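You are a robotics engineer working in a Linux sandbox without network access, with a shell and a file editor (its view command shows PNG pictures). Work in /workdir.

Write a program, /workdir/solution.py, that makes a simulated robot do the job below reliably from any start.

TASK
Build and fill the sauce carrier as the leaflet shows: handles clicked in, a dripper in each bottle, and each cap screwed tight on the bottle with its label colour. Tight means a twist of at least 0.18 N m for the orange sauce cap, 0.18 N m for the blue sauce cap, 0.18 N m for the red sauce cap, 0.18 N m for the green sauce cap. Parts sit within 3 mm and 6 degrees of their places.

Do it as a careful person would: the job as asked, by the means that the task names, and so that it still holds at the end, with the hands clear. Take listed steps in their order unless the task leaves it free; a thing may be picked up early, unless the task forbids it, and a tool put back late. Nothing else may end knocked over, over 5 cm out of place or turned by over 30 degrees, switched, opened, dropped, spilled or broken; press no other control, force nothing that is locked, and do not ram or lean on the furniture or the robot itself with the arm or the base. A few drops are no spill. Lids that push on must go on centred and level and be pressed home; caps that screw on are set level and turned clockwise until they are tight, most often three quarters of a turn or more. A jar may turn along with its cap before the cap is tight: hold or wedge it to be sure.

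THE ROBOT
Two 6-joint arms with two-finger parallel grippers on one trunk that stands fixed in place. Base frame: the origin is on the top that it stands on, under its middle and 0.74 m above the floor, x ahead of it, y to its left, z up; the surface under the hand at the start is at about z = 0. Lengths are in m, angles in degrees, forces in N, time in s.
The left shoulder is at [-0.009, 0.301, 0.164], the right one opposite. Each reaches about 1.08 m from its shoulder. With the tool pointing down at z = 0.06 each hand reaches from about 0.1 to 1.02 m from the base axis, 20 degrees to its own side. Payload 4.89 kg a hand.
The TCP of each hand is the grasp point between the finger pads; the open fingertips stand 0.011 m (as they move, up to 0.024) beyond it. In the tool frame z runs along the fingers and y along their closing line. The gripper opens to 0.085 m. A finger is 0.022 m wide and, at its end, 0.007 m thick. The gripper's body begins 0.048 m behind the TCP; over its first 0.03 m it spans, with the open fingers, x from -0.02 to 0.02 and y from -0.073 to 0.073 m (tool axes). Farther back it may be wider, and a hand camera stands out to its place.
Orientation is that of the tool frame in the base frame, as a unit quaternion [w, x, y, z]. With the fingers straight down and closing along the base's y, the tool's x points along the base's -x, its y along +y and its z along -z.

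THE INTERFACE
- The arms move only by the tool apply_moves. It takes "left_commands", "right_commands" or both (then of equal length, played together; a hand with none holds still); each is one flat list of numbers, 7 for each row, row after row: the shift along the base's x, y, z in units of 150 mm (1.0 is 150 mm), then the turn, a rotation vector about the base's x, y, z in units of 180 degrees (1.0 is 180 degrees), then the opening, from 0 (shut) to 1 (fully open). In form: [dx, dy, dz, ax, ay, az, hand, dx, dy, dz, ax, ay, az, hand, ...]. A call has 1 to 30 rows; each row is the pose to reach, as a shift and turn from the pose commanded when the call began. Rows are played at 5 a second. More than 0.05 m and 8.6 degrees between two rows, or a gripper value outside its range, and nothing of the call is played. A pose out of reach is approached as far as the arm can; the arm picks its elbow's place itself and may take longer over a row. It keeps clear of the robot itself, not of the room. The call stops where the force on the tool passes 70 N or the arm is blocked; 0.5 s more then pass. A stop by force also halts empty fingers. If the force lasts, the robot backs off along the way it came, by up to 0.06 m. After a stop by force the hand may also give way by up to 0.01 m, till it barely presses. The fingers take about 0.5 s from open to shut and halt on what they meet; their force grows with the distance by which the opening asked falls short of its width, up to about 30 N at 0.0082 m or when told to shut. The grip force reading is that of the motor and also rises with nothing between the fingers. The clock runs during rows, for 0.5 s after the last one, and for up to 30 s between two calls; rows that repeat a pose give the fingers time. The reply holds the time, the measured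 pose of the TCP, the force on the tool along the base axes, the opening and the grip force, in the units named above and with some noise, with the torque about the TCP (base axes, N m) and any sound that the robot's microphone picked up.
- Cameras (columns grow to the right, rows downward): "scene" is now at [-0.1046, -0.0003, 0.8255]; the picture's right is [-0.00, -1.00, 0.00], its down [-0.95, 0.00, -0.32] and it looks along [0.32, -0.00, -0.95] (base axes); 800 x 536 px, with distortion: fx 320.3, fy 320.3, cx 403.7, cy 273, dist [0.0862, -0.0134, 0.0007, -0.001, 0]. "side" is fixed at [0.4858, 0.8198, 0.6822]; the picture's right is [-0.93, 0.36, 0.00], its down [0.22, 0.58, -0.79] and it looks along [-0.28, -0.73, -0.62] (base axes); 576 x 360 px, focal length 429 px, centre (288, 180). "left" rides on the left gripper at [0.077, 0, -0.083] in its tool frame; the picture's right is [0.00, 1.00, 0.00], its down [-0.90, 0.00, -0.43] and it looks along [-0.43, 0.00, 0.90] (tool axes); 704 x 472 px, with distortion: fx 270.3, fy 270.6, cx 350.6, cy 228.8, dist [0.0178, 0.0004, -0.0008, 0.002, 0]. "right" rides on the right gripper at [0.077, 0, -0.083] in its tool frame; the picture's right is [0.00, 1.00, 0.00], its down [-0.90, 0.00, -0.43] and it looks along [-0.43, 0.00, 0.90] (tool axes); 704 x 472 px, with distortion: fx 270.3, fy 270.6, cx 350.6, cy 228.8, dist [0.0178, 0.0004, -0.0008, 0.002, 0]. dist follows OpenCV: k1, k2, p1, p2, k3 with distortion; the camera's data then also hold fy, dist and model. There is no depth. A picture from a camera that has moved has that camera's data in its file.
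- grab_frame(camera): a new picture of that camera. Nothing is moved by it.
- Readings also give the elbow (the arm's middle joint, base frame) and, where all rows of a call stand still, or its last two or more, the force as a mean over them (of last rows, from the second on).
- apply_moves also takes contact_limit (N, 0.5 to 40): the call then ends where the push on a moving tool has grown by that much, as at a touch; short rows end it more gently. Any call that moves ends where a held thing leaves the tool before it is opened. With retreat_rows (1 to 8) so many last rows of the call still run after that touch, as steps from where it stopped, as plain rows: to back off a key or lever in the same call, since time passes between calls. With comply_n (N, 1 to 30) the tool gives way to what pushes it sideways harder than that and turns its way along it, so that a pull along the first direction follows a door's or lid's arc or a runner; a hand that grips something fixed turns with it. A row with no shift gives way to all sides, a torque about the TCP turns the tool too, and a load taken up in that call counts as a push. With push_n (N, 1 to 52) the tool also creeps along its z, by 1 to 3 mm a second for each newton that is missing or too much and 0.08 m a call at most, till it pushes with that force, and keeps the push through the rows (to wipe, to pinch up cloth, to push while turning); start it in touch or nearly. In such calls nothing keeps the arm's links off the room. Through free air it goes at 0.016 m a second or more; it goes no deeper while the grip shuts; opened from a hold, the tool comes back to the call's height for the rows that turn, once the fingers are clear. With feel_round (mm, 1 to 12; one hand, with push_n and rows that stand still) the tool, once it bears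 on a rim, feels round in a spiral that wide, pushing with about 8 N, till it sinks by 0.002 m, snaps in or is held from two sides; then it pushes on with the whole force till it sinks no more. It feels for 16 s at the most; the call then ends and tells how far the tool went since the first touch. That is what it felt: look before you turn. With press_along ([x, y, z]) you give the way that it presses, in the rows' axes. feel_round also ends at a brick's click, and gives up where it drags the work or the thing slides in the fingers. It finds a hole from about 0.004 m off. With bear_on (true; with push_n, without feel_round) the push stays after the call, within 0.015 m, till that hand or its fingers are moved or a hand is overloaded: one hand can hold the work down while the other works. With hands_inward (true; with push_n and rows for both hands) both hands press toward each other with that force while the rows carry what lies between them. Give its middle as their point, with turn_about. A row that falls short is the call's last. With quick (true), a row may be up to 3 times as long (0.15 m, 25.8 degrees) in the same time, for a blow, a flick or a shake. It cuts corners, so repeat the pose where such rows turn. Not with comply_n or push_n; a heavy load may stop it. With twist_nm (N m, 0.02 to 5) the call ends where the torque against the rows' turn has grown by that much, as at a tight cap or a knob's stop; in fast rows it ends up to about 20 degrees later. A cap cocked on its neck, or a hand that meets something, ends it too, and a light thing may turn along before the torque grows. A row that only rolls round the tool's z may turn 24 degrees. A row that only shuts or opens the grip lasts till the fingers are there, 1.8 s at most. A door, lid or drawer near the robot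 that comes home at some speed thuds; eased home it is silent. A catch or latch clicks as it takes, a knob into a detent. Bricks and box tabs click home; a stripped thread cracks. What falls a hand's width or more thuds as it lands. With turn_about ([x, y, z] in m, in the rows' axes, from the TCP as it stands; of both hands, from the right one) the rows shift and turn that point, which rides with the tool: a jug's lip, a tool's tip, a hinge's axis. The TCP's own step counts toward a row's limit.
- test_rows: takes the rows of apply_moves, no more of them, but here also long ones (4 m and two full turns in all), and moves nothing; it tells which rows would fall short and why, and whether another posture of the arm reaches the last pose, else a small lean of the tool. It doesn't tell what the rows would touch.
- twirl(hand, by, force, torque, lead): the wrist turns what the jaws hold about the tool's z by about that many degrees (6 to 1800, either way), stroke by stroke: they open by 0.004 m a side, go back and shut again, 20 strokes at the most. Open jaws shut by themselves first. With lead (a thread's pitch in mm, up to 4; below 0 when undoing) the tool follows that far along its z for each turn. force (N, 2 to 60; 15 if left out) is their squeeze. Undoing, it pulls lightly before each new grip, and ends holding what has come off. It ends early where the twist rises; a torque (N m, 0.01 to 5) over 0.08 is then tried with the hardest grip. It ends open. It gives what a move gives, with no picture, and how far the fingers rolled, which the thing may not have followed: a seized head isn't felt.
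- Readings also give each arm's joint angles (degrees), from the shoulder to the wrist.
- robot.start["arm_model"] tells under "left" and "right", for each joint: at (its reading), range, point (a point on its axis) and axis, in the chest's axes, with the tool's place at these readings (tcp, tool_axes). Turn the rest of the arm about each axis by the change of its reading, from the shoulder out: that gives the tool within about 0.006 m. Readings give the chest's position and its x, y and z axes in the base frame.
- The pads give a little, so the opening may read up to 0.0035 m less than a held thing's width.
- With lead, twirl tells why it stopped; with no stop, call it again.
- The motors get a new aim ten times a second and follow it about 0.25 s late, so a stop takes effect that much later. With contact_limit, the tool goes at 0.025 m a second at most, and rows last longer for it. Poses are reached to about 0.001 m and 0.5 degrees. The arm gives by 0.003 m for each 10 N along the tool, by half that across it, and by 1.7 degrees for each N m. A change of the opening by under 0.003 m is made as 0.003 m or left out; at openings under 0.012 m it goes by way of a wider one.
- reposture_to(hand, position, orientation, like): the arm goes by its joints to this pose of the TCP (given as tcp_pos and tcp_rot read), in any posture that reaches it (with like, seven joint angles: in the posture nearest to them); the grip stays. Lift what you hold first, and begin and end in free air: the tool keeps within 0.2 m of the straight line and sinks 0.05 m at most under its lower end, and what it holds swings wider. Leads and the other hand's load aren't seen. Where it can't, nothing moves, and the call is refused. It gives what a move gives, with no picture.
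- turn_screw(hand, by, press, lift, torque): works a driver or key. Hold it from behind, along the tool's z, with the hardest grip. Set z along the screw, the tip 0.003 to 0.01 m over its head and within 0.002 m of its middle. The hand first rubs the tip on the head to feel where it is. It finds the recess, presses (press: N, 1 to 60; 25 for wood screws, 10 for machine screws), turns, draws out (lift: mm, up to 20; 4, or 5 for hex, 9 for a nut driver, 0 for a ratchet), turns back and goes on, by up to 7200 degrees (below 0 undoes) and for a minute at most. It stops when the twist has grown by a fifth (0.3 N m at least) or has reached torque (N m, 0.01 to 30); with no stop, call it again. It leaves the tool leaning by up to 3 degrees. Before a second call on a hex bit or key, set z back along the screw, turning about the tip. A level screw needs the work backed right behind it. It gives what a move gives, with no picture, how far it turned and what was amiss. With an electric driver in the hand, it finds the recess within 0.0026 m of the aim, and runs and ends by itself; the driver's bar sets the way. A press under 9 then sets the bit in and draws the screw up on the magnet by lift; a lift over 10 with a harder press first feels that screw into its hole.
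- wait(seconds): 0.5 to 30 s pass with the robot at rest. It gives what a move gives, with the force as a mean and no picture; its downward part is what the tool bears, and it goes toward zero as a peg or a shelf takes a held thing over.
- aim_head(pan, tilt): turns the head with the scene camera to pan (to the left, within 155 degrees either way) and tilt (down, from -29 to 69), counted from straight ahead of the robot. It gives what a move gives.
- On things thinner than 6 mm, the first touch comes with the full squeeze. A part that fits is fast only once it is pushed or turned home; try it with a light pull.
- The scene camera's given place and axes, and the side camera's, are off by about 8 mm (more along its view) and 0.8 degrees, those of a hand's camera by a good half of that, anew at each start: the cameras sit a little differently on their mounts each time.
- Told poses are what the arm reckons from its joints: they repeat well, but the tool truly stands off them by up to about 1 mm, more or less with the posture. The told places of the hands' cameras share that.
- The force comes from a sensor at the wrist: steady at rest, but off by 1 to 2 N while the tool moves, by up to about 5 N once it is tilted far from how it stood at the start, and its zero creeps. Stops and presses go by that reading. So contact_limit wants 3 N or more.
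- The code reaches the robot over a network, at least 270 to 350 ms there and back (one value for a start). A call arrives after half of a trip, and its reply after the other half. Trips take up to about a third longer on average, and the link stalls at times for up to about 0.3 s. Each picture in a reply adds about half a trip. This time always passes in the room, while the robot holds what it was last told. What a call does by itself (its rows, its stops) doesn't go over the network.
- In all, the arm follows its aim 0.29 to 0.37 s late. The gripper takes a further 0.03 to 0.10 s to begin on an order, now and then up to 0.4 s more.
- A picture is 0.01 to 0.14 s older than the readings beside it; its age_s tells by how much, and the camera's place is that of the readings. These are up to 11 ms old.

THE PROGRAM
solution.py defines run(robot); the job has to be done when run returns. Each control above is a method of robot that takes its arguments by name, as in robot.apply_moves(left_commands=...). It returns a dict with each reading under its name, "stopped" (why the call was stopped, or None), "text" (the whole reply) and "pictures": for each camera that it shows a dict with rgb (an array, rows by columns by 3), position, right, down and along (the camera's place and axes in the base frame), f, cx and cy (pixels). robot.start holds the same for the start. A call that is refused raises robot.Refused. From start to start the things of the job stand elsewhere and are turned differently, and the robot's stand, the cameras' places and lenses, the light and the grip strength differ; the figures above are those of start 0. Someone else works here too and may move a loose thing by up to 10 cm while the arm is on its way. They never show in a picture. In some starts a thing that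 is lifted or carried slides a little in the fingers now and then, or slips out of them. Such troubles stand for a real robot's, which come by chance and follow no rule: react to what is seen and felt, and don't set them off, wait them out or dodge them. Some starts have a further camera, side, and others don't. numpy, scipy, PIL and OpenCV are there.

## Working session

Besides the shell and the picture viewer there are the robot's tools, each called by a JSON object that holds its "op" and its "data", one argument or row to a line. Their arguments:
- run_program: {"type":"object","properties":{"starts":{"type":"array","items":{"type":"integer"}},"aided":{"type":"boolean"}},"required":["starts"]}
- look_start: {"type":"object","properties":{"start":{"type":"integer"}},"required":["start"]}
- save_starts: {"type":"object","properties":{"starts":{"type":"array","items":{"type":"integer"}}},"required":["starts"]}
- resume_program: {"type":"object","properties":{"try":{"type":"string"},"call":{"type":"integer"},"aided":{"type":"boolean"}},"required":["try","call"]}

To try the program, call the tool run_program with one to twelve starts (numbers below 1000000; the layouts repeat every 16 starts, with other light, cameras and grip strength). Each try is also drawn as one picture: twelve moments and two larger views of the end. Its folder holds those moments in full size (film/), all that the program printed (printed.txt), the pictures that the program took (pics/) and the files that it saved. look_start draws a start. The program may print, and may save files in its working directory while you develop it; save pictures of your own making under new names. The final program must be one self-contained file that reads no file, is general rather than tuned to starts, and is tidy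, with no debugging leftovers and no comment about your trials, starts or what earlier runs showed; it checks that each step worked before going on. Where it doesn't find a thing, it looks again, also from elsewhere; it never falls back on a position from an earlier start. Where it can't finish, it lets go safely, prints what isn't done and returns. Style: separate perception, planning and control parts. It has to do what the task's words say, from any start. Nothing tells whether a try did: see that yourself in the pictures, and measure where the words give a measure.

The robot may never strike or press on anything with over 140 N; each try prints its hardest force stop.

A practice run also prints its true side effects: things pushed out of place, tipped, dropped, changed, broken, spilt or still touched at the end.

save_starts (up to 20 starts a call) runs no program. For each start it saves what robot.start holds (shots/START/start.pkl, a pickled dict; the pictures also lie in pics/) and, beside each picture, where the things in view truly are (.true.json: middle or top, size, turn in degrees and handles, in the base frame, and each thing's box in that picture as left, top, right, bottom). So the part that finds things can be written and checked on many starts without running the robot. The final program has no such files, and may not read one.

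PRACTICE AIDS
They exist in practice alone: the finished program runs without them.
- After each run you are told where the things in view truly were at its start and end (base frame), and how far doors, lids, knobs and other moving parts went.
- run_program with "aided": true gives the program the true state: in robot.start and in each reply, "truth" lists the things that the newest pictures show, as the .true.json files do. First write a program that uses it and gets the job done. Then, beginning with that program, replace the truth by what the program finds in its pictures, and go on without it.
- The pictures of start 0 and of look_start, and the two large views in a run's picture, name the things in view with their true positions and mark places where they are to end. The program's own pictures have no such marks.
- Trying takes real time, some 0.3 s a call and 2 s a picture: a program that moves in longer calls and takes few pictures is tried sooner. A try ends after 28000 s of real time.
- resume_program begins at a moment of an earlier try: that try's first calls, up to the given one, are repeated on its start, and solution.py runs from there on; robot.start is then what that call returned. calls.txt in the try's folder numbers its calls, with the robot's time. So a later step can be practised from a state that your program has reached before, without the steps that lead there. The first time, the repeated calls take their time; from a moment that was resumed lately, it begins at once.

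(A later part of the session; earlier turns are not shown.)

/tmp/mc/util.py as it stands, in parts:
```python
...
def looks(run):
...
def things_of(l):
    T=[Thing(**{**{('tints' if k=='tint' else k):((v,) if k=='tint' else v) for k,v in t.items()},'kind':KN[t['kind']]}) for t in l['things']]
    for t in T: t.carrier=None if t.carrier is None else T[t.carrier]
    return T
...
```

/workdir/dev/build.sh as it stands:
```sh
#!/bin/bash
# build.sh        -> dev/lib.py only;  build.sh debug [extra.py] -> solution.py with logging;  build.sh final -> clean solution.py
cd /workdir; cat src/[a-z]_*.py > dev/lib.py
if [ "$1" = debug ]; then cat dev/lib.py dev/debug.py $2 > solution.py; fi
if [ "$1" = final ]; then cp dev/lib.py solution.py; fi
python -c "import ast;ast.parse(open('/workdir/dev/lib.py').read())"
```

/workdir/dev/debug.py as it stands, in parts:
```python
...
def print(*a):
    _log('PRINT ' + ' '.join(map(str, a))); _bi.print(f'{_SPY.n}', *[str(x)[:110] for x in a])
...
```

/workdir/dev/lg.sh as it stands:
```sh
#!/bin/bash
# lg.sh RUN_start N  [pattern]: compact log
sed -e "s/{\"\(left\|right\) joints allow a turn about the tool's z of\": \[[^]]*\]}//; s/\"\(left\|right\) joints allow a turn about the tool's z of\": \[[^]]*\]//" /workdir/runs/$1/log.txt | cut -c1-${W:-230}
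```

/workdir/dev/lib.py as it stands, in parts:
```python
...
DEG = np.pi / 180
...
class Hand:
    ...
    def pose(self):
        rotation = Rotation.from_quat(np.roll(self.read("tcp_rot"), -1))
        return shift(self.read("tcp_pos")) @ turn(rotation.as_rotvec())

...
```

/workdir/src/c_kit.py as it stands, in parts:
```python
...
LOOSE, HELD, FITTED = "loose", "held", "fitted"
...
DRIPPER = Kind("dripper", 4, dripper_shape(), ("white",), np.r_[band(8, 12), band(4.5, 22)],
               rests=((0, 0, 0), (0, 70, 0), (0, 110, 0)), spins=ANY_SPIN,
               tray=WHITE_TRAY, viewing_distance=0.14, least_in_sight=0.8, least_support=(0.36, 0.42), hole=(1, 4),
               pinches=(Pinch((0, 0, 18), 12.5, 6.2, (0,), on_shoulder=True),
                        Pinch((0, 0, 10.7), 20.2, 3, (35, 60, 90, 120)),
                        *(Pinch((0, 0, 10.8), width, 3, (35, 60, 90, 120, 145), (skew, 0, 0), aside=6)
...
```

```bash
cd /workdir && cat dev/lc.sh; dev/lc.sh 032_start82 392 470 | cut -c1-190
```

```text
#!/bin/bash
# lc.sh RUN_startS FROM TO : very compact log
W=400 /workdir/dev/lg.sh $1 | grep -v "  route ->\|update cpu[0-9.]* $\| n1  p" | awk -v a=$2 -v b=$3 '($1>=a && $1<=b)' | sed -e "s/{'stopped': 'stopped in row \([0-9]*\).*/STOP\1/; s/{'contact_limit': [0-9]*}/cl/; s/ cpu[0-9.]*//; s/  */ /g" | cut -d' ' -f1,3- | cut -c1-${C:-170}
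392 find blue tray white tray base bottle cap handle
392 find base dripper
392 go_to_see [0.33 0.68 0.02] 0.1400 []
392 route [ 0.86 0.23 0.29 -0. -0. 2.8 ] [0.88 0.45 0.22 0.2 0.24 2.28] [-2.9322,2.9322] 0.0123 [[ 0.01 -0. 0.04] [-0.01 0. 0.01] [-0. -0.01 0.02]
393 mv l n7 p[448.6 680.7 201.6] w12.3 F[0. 0.3 0. ] T[-0.02 0. 0.03] 
394 mv l n4 p[373.5 679.8 153.7] w12.3 F[ 1.1 1.8 -0.2] T[-0.21 0.19 0.13] 
395 go_to_see [0.29 0.32 0.02] 0.1400 [[0.47 0.68 0.2 ]]
395 route [0.88 0.45 0.22 0.2 0.24 2.29] [0.15 0.21 0.24 0. 0. 2.46] [-2.9322,2.9322] 0.0123 [[ 0.01 -0. 0.04] [-0.01 0. 0.01] [-0. -0.01 0.02]
396 mv l n12 p[289.4 320.1 159.4] w12.3 F[0.5 1.5 0. ] T[-0.17 0.08 0.03] 
397 go_to_see [0.33 0.52 0.02] 0.1400 [[0.47 0.68 0.2 ],[0.36 0.28 0.24]]
397 route [ 0.16 0.21 0.24 0. -0. 2.46] [0.48 0.35 0.22 0.17 0.26 2.17] [-2.9322,2.9322] 0.0123 [[ 0.01 -0. 0.04] [-0.01 0. 0.01] [-0. -0.01 0.02]
398 mv l n6 p[368. 499. 153.1] w12.3 F[ 0.1 1.4 -0.7] T[-0.14 0.06 0.09] 
399 update ~< dripper [384.9 647.9 5.4] y37.2 up0.41 loose> true-est[-0.9 -0.8 0.1] yaw-18.0 tilt68
399 pick_up < dripper [384.9 647.9 5.4] y37.2 up0.41 loose> T(left w24.8 lean76 c4.47)
399 stand_before left < dripper [384.9 647.9 5.4] y37.2 up0.41 loose> [20.7 -6.5 13.3] 0.0388
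399 route [0.48 0.35 0.22 0.17 0.26 2.16] [0.87 0.43 0.17 0.17 0.09 1.77] [-2.9322,2.9322] 0.0388 [[ 0.01 -0. 0.04] [-0.01 0. 0.01] [-0. -0.01 0.02]
400 mv l n6 p[397.7 644.6 99.1] w39.2 F[ 0.4 0.8 -0.2] T[-0.09 0.06 0.05] {'heard': 'thud'}
401 inhand dripper [-0. 0. -0. 0. -0. -0.] sup0.19 true-est[-17. -2.1 -64.4] yaw-18.0 tilt68
401 closeup True < dripper [384.1 646.6 5.4] y36.1 up0.41 loose> moved[ 0.01 -0.01 -0.04] sup0.64 true-est[0. 0.4 0.1] yaw-18.0 tilt68
402 mv l n3 p[392.2 642. 69.3] w39.2 F[ 0.6 1.7 -0.1] T[-0.2 0.11 0.08] 
403 mv l n10 cl p[384.7 638.4 29.3] w39.2 F[ 0.7 1.9 -0.3] T[-0.26 0.13 0.1 ] 
406 mv l n2 p[384.5 639.6 30.1] w24.5 F[ 0.5 1.1 -0.4] T[-0.15 0.1 0.07] 
407 mv l n5 p[384.6 639.6 90. ] w24.5 F[ 0.6 1.2 -1.2] T[-0.17 0.13 0.05] 
408 inhand dripper [0. 0. 0. 0. 0. 0.] sup0.65 true-est[ 0.6 -0.2 0.3] yaw-17.0 tilt68
408 set_down left [357.3 387.2 10.2]
408 route [0.88 0.42 0.16 0.17 0.1 1.74] [ 0.33 0.3 0.17 0.12 -0. 2.45] [-2.9322,2.9322] 0.0245 [[-0. -0.01 0.02] [-0.01 0.01 0.02] [-0.02 -0. 0.02]
409 mv l n3 p[428.3 655.7 97.3] w24.5 F[-0.2 0.6 -0.7] T[-0.07 -0.03 0.02] 
410 mv l n9 p[358. 378.5 94.8] w24.5 F[ 0.5 1.9 -0.3] T[-0.25 0.09 0.05] 
411 inhand dripper [ 0. -0. 0. 0. -0. 0.] sup0.63 true-est[ 1.4 0.3 -0.1] yaw-14.0 tilt72
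412 mv l n7 p[358.3 378.8 66.8] w24.5 F[ 0.2 1.2 -0.2] T[-0.17 0.03 0.06] 
412 lower_load left [357.3 387.2 10.2] 0.0210
413 mv l n4 cl p[358.6 378.7 55.5] w24.5 F[ 0.3 0.9 -0.3] T[-0.13 0.04 0.04] 
414 mv l n20 cl p[358.6 378.7 34.6] w24.5 F[0.2 1.1 0.7] T[-0.14 0.03 0.06] STOP14
414 lower_load -> -0.0001
415 mv l n2 p[358.6 378.7 34.6] w38.8 F[-0.1 1.2 0. ] T[-0.15 0. 0.06] 
416 mv l n5 p[366.3 381.3 103.9] w38.8 F[ 0.5 1. -0.8] T[-0.12 0.1 0.02] 
416 find base dripper
416 pick_up < dripper [357.3 387.2 10.2] y45.0 up0.34 loose> T(right w20.2 lean35 c3.62)
416 stand_before right < dripper [357.3 387.2 10.2] y45.0 up0.34 loose> [12.2 0. 28.1] 0.0342
416 route [ 0.33 0.31 0.18 0.12 -0. 2.45] [2.62 0.36 0.42 0. 0. 0. ] [-2.9322,2.9322] 0.0388 []
417 mv l n13 p[193. 738.1 310. ] w38.8 F[ 0.1 0.4 -0.8] T[-0.02 0.02 0.02] 
418 mv l n11 p[-185.2 715.9 341.7] w38.8 F[ 0.3 1. -0.3] T[-0.12 0.04 0.02] 
418 route [-2.62 0.36 0.42 0. -0. -0.01] [ 1.14 0.67 0.12 -0.58 -0.2 -0.3 ] [-2.9322,2.9322] 0.0342 []
419 mv r n19 p[ 372.4 -720.1 345.5] w33.9 F[-1.1 -0.8 0.7] T[ 0.09 -0.11 -0.04] 
420 mv r n19 p[417.1 -96.2 347.7] w33.9 F[-0.8 -0.8 0.9] T[ 0.11 -0.09 -0.02] 
421 mv r n16 p[313.4 343.1 88.4] w33.9 F[-1.2 -0.7 1.9] T[-0.01 -0.03 -0.03] 
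422 closeup True < dripper [358.5 386.1 9.4] y43.6 up0.41 loose> moved[ 0.04 -0.01 -0.18] sup0.66 true-est[-0.2 0.8 0.1] yaw-9.0 tilt68
423 mv r n3 p[328.3 357.6 66.4] w33.9 F[-1. -1. 2.2] T[ 0.01 -0.02 0. ] 
424 mv r n10 cl p[343.5 371.8 31.4] w33.9 F[-0.9 -1.1 2.3] T[0.02 0. 0. ] 
425 mv r n2 p[343.5 371.8 31.3] w19.9 F[-0.5 -1.3 2.1] T[0.05 0.06 0.03] 
426 mv r n5 p[343.7 372. 91.9] w19.9 F[-1.2 -0.5 1.2] T[ 0.01 -0.07 -0.06] 
427 inhand dripper [ 0. 0. 0. -0. 0. 0.] sup0.72 true-est[0.5 0.6 0.6] yaw-7.0 tilt68
427 set_down right [350. 379.9 4. ]
427 route [ 1.12 0.72 0.14 -0.51 -0.19 -0.31] [ 0.88 0.83 0.13 0.11 0.6 -1.37] [-2.9322,2.9322] 0.0199 [[-0.01 0. 0.03] [ 0.01 -0. 0.01] [-0. 0.01 0.02]
428 mv r n16 p[360.3 373.7 91.3] w19.9 F[ 0.4 -1.2 -2.1] T[ 0.28 0.28 -0.13] 
429 inhand dripper [ 0. 0. 0. 0. 0. -0.] sup0.69 true-est[-0.1 0.4 0.5] yaw-54.0 tilt2
430 mv r n7 p[360. 373.9 64.7] w19.9 F[ 0.4 -2. -1.5] T[ 0.36 0.23 -0.18] 
430 lower_load right [350. 379.9 4. ] 0.0210
431 mv r n4 cl p[360.1 374. 52.7] w19.9 F[-0.2 -2.1 -1.4] T[ 0.36 0.15 -0.22] 
432 mv r n20 cl p[360.2 374.2 32.6] w19.9 F[ 0.6 -1.7 -0.1] T[ 0.33 0.24 -0.16] STOP14
432 lower_load -> 0.0007
433 mv r n2 p[360.2 374.2 32.6] w33.9 F[ 0.8 -2.1 -1.2] T[ 0.35 0.25 -0.18] 
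434 mv r n5 p[394.4 354.3 89.8] w33.9 F[ 0.1 -1.6 -1.1] T[ 0.3 0.18 -0.19] 
434 find base dripper
434 pick_up < dripper [350. 379.9 4. ] y-30.0 up1.00 loose> T(left w12.5 lean0 c0.82)
434 stand_before left < dripper [350. 379.9 4. ] y-30.0 up1.00 loose> [-0. -0. 36.2] 0.0265
434 route [ 0.84 0.83 0.12 0.14 0.59 -1.32] [-2.62 0.36 0.42 0. 0. 0. ] [-2.9322,2.9322] 0.0339 []
435 mv r n17 p[ 480.4 -183.8 347.5] w33.9 F[-0.8 -0.6 0.4] T[ 0.05 -0.05 -0.04] 
436 mv r n17 p[ 335.7 -752.8 345.3] w33.9 F[-1. -1.4 0.3] T[ 0.18 -0.11 -0.03] 
437 mv r n17 p[-184.7 -716.2 341.9] w33.9 F[-0.3 -1. 1. ] T[ 0.13 0.01 -0.04] 
437 route [ 2.62 0.36 0.42 -0. -0. 0. ] [ 0.34 0.26 0.19 -0. 0. 0.19] [-2.9322,2.9322] 0.0388 []
438 mv l n15 p[263.9 745.8 301.2] w26.9 F[-0.3 0.7 -0.3] T[-0.11 -0.05 0.01] 
439 mv l n13 p[349.5 380.1 110.7] w26.9 F[0.4 1.1 0. ] T[-0.13 0.04 0.02] 
440 closeup True < dripper [350.8 380.1 4. ] y-30.0 up1.00 loose> moved[-0.01 -0. 0. ] sup0.68 true-est[-0.8 -0.1 -0. ] yaw-55.0 tilt0
441 mv l n3 p[350.8 379.5 82.2] w26.9 F[ 0.2 0.6 -0.3] T[-0.07 0.02 0.03] 
442 mv l n10 cl p[351.3 380.1 41.9] w26.9 F[-0.2 0.9 0. ] T[-0.11 -0.06 0.03] 
446 mv l n2 p[350.7 380.1 41.8] w16.1 F[ 0.1 0.7 -0.2] T[-0.1 0. 0.01] 
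447 mv l n5 cl p[351.1 379.9 40.2] w16.1 F[0.2 0.3 1. ] T[-0.07 -0.02 0.02] STOP5
448 mv l n2 p[351.1 379.8 40.2] w16.1 F[0. 0.3 2.8] T[-0.1 0.05 0.02] 
449 mv l n2 p[351.5 380. 40.5] w12.3 F[0.4 0.4 3.7] T[-0.06 0.01 0.02] 
450 mv l n2 p[351.4 380.1 40.6] w12.3 F[ 1.3 -1.4 5.7] T[-0.09 0.01 0.03] 
451 mv l n5 p[350.9 380. 99.1] w12.3 F[-0.2 0.5 -1. ] T[-0.05 -0.04 0.01] 
452 inhand dripper [ 0. -0. -0. 0. 0. -0.] sup0.46 true-est[-0.4 0.3 0.1] yaw-56.0 tilt0
452 insert left orange dripper(-85.5, 0, 145) [0. 0. 0.]
452 route [ 0.34 0.26 0.18 -0. 0. 0.18] [ 1.18 0.33 0.29 -0. 0. 0.13] [-2.9322,2.9322] 0.0123 [[-0. -0. 0.04] [ 0. 0. 0.01] [-0.01 0. 0.02]
453 mv l n9 p[445.4 633.5 204. ] w12.3 F[-0.4 0.3 -0.5] T[-0.02 -0.08 0.02] 
454 mv l n7 p[310.8 674.6 212.5] w12.3 F[ 0.3 0.7 -0.5] T[-0.07 0.02 0.02] 
455 inhand dripper [ 0. -0. 0. -0. 0. 0.] sup0.53 true-est[ 0.3 0.9 -2.3] yaw-6.0 tilt1
455 closeup True <orange bottle [311.4 674.8 12. ] y74.6 up1.00 fitted> moved[0.25 0.54 0. ] sup0.78 true-est[-0.4 0.2 0. ] yaw-16.0 tilt0
456 mv l n3 p[311.2 675.5 204.2] w12.3 F[ 0.1 0.7 -0.1] T[-0.08 0.02 0.04] 
456 lower_load left [311.4 674.8 145. ] 0.0120
457 mv l n4 cl p[312.2 675.4 193.2] w12.3 F[-0.1 0.4 0. ] T[-0.03 -0.02 0.03] 
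462 mv l n16 cl p[311.5 675.4 183.9] w12.3 F[-0.3 0.4 0.2] T[-0.13 0. 0.02] STOP8
462 lower_load -> 0.0027
463 mv l n2 p[311.5 675.4 183.8] w25.9 F[0. 0.9 0.1] T[-0.13 0. 0.03] 
464 mv l n5 p[311.4 675.1 253.8] w25.9 F[-0.2 0.7 -0.9] T[-0.09 -0.03 0. ] 
464 feel_height orange dripper(-85.5, 0, 145)
464 stand_before left < dripper [311.4 674.8 145. ] y14.6 up1.00 fitted> [ 0. 0. 46.1] 0
464 route [ 1.18 0.33 0.33 -0.01 -0. 0.12] [ 1.18 0.33 0.34 -0. 0. 0.65] [-2.9322,2.9322] 0.0259 []
465 mv l n6 p[311.5 674.9 261.3] w0.0 F[-0.2 0.7 -0.7] T[-0.08 -0.04 0. ] 
466 mv l n12 cl p[311.5 674.7 210.8] w0.0 F[-0.2 0.8 -0.1] T[-0.1 -0.03 0.03] 
467 mv l n15 cl p[311.4 674.4 191.1] w0.0 F[0. 0.5 1. ] T[-0.09 0. 0.03] STOP14
468 mv l n5 p[311.4 674.5 261.1] w0.0 F[-0.2 0.5 -0.9] T[-0.06 -0.02 0.01] 
468 find base dripper
468 PRINT Setback: no hand can bring the green dripper.
468 recover 
468 find base dripper
468 PRINT Setback: no hand can bring the green dripper.
468 recover 
468 find base dripper
468 PRINT Setback: no hand can bring the green dripper.
468 recover 
468 find base dripper
468 PRINT Setback: no hand can bring the green dripper.
468 recover 
468 find base dripper
468 PRINT Setback: no hand can bring the green dripper.
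468 recover 
468 find base dripper
468 PRINT Setback: no hand can bring the green dripper.
468 recover 
468 find base dripper
468 PRINT Setback: no hand can bring the green dripper.
468 recover 
468 find base dripper
468 PRINT Setback: no hand can bring the green dripper.
468 recover 
468 stand_clear 
468 route [ 1.18 0.33 0.34 0. -0. 0.65] [2.62 0.36 0.42 0. 0. 0. ] [-2.9322,2.9322] 0.0000 []
469 mv l n15 p[-185. 715.8 342.2] w0.0 F[ 0.4 0.8 -0.4] T[-0.1 0.07 0.04] 
469 route [-2.62 0.36 0.42 -0. -0. -0. ] [-2.62 0.36 0.42 0. 0. 0. ] [-2.9322,2.9322] 0.0339 []
470 mv r n2 p[-184.6 -716.3 341.9] w33.9 F[ 0. -0.6 1.2] T[ 0.07 0.04 -0.03] 
470 PRINT Not done: green dripper, orange cap, blue cap, red cap, green cap, handle, handle.
```

```bash
cd /workdir/dev && cat debug.py && cat > tmp.py <<'EOF'
from util import *
run='032_start82'
ims=[]
for l in looks(run):
    T=things_of(l)
    print(l['n'],l['side'],[(np.round(t.middle*1000).astype(int).tolist(),round(np.arccos(t.pose[2,2])/DEG),t.doubted,t.state) for t in T if t.kind is DRIPPER and t.state!=FITTED],[(t['centre'],t['tilt']) for t in l['truth'] if 'dripper' in t['name'] and t['tilt']>3])
EOF
python tmp.py
```

```text
# ---- development only: logging wrapper ----
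import pickle as _pk, time as _tm, traceback as _tb, builtins as _bi, copy as _cp
np.set_printoptions(precision=2, suppress=True, linewidth=220)
_U = np.r_[[MM] * 3, [DEG] * 3]
class _Spy:
    def __init__(s, robot):
        s.r, s.start, s.Refused, s.n, s.t, s.frame = robot, robot.start, robot.Refused, 0, 0, None
        s.truth = robot.start.get('truth'); s.npic = 0
    def apply_moves(s, **k):
        rep = s.r.apply_moves(**k); s.n += 1; s.t = rep['time_s']
        a = 'left' if 'left_commands' in k else 'right'
        extra = {q: (v[:110].replace('the force on the tool changed by as much as was asked; the commanded pose now', 'touch') if isinstance(v, str) else v) for q, v in rep.items() if v and not q.startswith(('left_', 'right_', 'chest', 'head', 'text', 'time', 'pict', 'truth')) and 'joints allow' not in q}
        _log(f"  mv {a[0]} n{len(k[a + '_commands']) // 7} { {q: v for q, v in k.items() if 'commands' not in q} or ''} p{(np.array(rep[a + '_tcp_pos']) * 1000).round(1)} w{rep[a + '_width'] * 1000:.1f} F{np.array(rep[a + '_force'])} T{np.array(rep[a + '_ft_torque'])} {extra or ''}")
        return rep
    def wait(s, **k):
        rep = s.r.wait(**k); s.n += 1; s.t = rep['time_s']; return rep
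    def test_rows(s, **k):
        s.n += 1; return s.r.test_rows(**k)
    def grab_frame(s, **k):
        rep = s.r.grab_frame(**k); s.n += 1; s.frame = rep['pictures'][k['camera']]; s.truth = rep.get('truth'); return rep
def _log(text):
    _LOG.write(f"{_SPY.n} {_SPY.t:.0f} {text}\n"); _LOG.flush()
def print(*a):
    _log('PRINT ' + ' '.join(map(str, a))); _bi.print(f'{_SPY.n}', *[str(x)[:110] for x in a])
def _true_gap(t):
    word = {'base': 'base', 'slat': 'slat', 'cap': ' cap'}.get(t.kind.name, t.kind.name)
    c = [x for x in _SPY.truth or [] if word in x['name']]
    if not c: return ''
    x = min(c, key=lambda x: length(np.array(x['centre']) - t.middle))
    return f" true-est{((np.array(x['centre']) - t.middle) * 1000).round(1)} yaw{x['yaw']} tilt{x.get('tilt', 0)}"
def _show(x):
    if isinstance(x, Thing): return f"<{x.sauce} {x.kind.name} {(x.pose[:3, 3] * 1000).round(1)} y{yaw_of(x.pose) / DEG:.1f} up{x.pose[2, 2]:.2f} {x.state}{'?' * int(x.doubted)}>"
    if isinstance(x, Hand): return x.side
    if isinstance(x, Seat): return f'{x}{x.place}'
    if isinstance(x, Kind): return x.name
    if isinstance(x, Transfer): return f"T({x.side} w{x.pinch.width} lean{np.arccos(np.clip(-x.grip[2, 2], -1, 1)) / DEG:.0f} c{x.cost:.2f})"
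    if isinstance(x, np.ndarray) and x.shape == (4, 4): return str((x[:3, 3] * 1000).round(1))
    if isinstance(x, (list, tuple)): return '[' + ','.join(_show(y) for y in x[:4]) + ']'
    if isinstance(x, float): return f'{x:.4f}'
    return str(x).replace('\n', '')[:60]
def _trace(cls, *names):
    for name in names:
        def make(f, name):
            def g(self, *a, **k):
                _log(f"{name} {' '.join(map(_show, a))}"); t0 = _tm.process_time(); r = f(self, *a, **k)
                if cls not in (Job, Bench) or name == 'lower_load': _log(f"  {name} -> {_show(r)} cpu{_tm.process_time() - t0:.1f}")
                return r
            return g
        f = cls.__dict__[name]
        setattr(cls, name, make((lambda f: lambda self, *a, **k: f.__func__(*a, **k))(f) if isinstance(f, staticmethod) else f, name))
def _state(job):
    job = _JOB[0]
    T = job.scene.things
    return dict(things=[{**t.__dict__, 'kind': t.kind.name, 'carrier': T.index(t.carrier) if t.carrier in T else None} for t in T],
                parts_in={SEATS.index(s): T.index(p) for s, p in job.parts_in.items() if p in T}, finished=[SEATS.index(s) for s in job.finished],
                hands={a: dict(pose=h.pose, width=h.width, mount=h.mount, gains=h.gains, opening=h.opening, load=T.index(h.load) if h.load else None, load_pose=h.load_pose, load_width=h.load_width, shoulder=h.linkage.shoulder) for a, h in job.hands.items()})
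_JOB = []
_init = Job.__init__
def _ini(self, robot): _JOB.append(self); _init(self, robot)
Job.__init__ = _ini
_view_from = Bench.view_from
def _view(self, hand):
    v = _view_from(self, hand)
    with open('looks.pkl', 'ab') as f: _pk.dump(dict(n=_SPY.n, side=hand.side, frame={k: x for k, x in _SPY.frame.items() if k != 'rgb'}, truth=_SPY.truth, **_state(self)), f)
    return v
Bench.view_from = _view
_update = Scene.update
def _upd(self, view, *a, **k):
    old = {t: (t.doubted, t.pose) for t in self.things}; t0 = _tm.process_time(); _update(self, view, *a, **k)
    _log(f"  update cpu{_tm.process_time() - t0:.1f} " + ' '.join(['+' + _show(t) + f's{t.support:.2f}' + _true_gap(t) for t in self.things if t not in old] + ['-' + _show(t) for t in old if t not in self.things] + ['~' + _show(t) + _true_gap(t) for t in self.things if t in old and old[t][0] != t.doubted]))
Scene.update = _upd
_check = Scene.measure
def _chk(self, view, thing):
    p = thing.pose; t0 = _tm.process_time(); r = _check(self, view, thing)
    _log(f"  closeup {r} {_show(thing)} moved{(difference(thing.pose, p) / _U)[[0, 1, 5]]} sup{EdgeMatch(view.past(self.besides(thing)), thing.kind.shape, thing.pose, 1.2).support:.2f}{_true_gap(thing)} cpu{_tm.process_time() - t0:.1f}")
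    return r
Scene.measure = _chk
_pih = pose_in_hand
def pose_in_hand(view, kind, tool, expected):
    r = _pih(view, kind, tool, expected)
    _log(f"  inhand {kind.name} {difference(r, expected) / _U} sup{EdgeMatch(view, kind.shape, tool @ r, 1.2).mean_support:.2f}{_true_gap(Thing(kind, tool @ r))}")
    return r
_trace(Bench, 'find', 'go_to_see', 'stand_before', 'pick_up', 'lower_load', 'set_down', 'recover', 'stand_clear')
_trace(Job, 'insert', 'screw_on', 'click_in', 'feel_height', 'centre')
_trace(Planner, 'base_shift'); _trace(Hand, 'wiggle_in')
_trace(Room, 'route')
_RESUME = None
def _restore(spy):
    st = _RESUME; spy.n = st['n']
    spy.start = {**spy.wait(seconds=0.5), 'arm_model': {a: {'point': [h['shoulder']]} for a, h in st['hands'].items()}, 'chest position': [0, 0, 0]}
    job = Job(spy); KN = {k.name: k for k in KINDS + (LEAFLET,)}
    T = job.scene.things = [Thing(**{**{('tints' if k == 'tint' else k): ((v,) if k == 'tint' else v) for k, v in t.items()}, 'kind': KN[t['kind']]}) for t in st['things']]
    for t in T: t.carrier = None if t.carrier is None else T[t.carrier]
    job.parts_in = {SEATS[s]: T[p] for s, p in st['parts_in'].items()}; job.finished = {SEATS[s] for s in st['finished']}
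    for a, h in st['hands'].items():
        H = job.hands[a]; H.mount, H.opening, H.load_pose, H.load_width = h['mount'], h['opening'], h['load_pose'], h['load_width']
        H.load_as_grasped = H.load_pose; H.gains = h.get('gains', np.ones(3)); H.load = None if h['load'] is None else T[h['load']]
    job.bench.get_ready = lambda: None
    if job.parts_in: job.approved_base = copy.copy(job.base)
    return job
def _resume(spy): _restore(spy).run()
def run(robot):
    global _LOG, _SPY
    _LOG = open('log.txt', 'w'); _SPY = _Spy(robot); t0 = _tm.time()
    try:
        if _RESUME: _resume(_SPY)
        else: Job(_SPY).run()
    except Exception:
        _log(_tb.format_exc()); _bi.print(_tb.format_exc()[-500:])
    _bi.print(f'calls {_SPY.n} sim {_SPY.t:.0f} cpu {_tm.process_time():.0f}')
395 left [([317, 668, 186], 1, True, 'loose'), ([366, 680, 130], 18, False, 'held')] [([0.376, 0.641, 0.01], 68), ([0.365, 0.68, 0.129], 18)]
397 left [([376, 641, 10], 66, True, 'loose'), ([289, 320, 134], 0, False, 'held')] [([0.376, 0.641, 0.01], 68)]
399 left [([376, 641, 10], 66, True, 'loose'), ([361, 503, 129], 18, False, 'held')] [([0.376, 0.641, 0.01], 68), ([0.361, 0.503, 0.129], 18)]
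401 left [([377, 642, 10], 66, False, 'loose'), ([393, 643, 74], 11, False, 'held')] [([0.376, 0.641, 0.01], 68), ([0.435, 0.538, 0.01], 113)]
408 left [([375, 641, 70], 66, False, 'held'), ([380, 638, 5], 11, False, 'held')] [([0.376, 0.641, 0.07], 68), ([0.435, 0.538, 0.01], 113)]
411 left [([350, 380, 74], 70, False, 'held'), ([380, 638, 5], 11, False, 'held')] [([0.351, 0.38, 0.074], 72), ([0.435, 0.538, 0.01], 113)]
422 right [([350, 380, 14], 70, False, 'loose'), ([380, 638, 5], 11, False, 'held')] [([0.351, 0.38, 0.014], 68), ([0.435, 0.538, 0.01], 113)]
427 right [([352, 379, 74], 66, False, 'held'), ([380, 638, 5], 11, False, 'held')] [([0.352, 0.38, 0.075], 68), ([0.435, 0.538, 0.01], 113)]
429 right [([350, 380, 74], 0, False, 'held'), ([380, 638, 5], 11, False, 'held')] [([0.435, 0.538, 0.01], 113)]/workdir/dev/tmp.py:6: RuntimeWarning: invalid value encountered in arccos
  print(l['n'],l['side'],[(np.round(t.middle*1000).astype(int).tolist(),round(np.arccos(t.pose[2,2])/DEG),t.doubted,t.state) for t in T if t.kind is DRIPPER and t.state!=FITTED],[(t['centre'],t['tilt']) for t in l['truth'] if 'dripper' in t['name'] and t['tilt']>3])
Traceback (most recent call last):
  File "/workdir/dev/tmp.py", line 6, in <module>
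    print(l['n'],l['side'],[(np.round(t.middle*1000).astype(int).tolist(),round(np.arccos(t.pose[2,2])/DEG),t.doubted,t.state) for t in T if t.kind is DRIPPER and t.state!=FITTED],[(t['centre'],t['tilt']) for t in l['truth'] if 'dripper' in t['name'] and t['tilt']>3])
                                                                          ~~~~~^^^^^^^^^^^^^^^^^^^^^^^^^^^^
ValueError: cannot convert float NaN to integer
```

```bash
cd /workdir; dev/build.sh debug; df -h /workdir | tail -1; du -sh runs
```

```text
/dev/vda        252G  7.8G   74G  10% /
6.2G	runs
```

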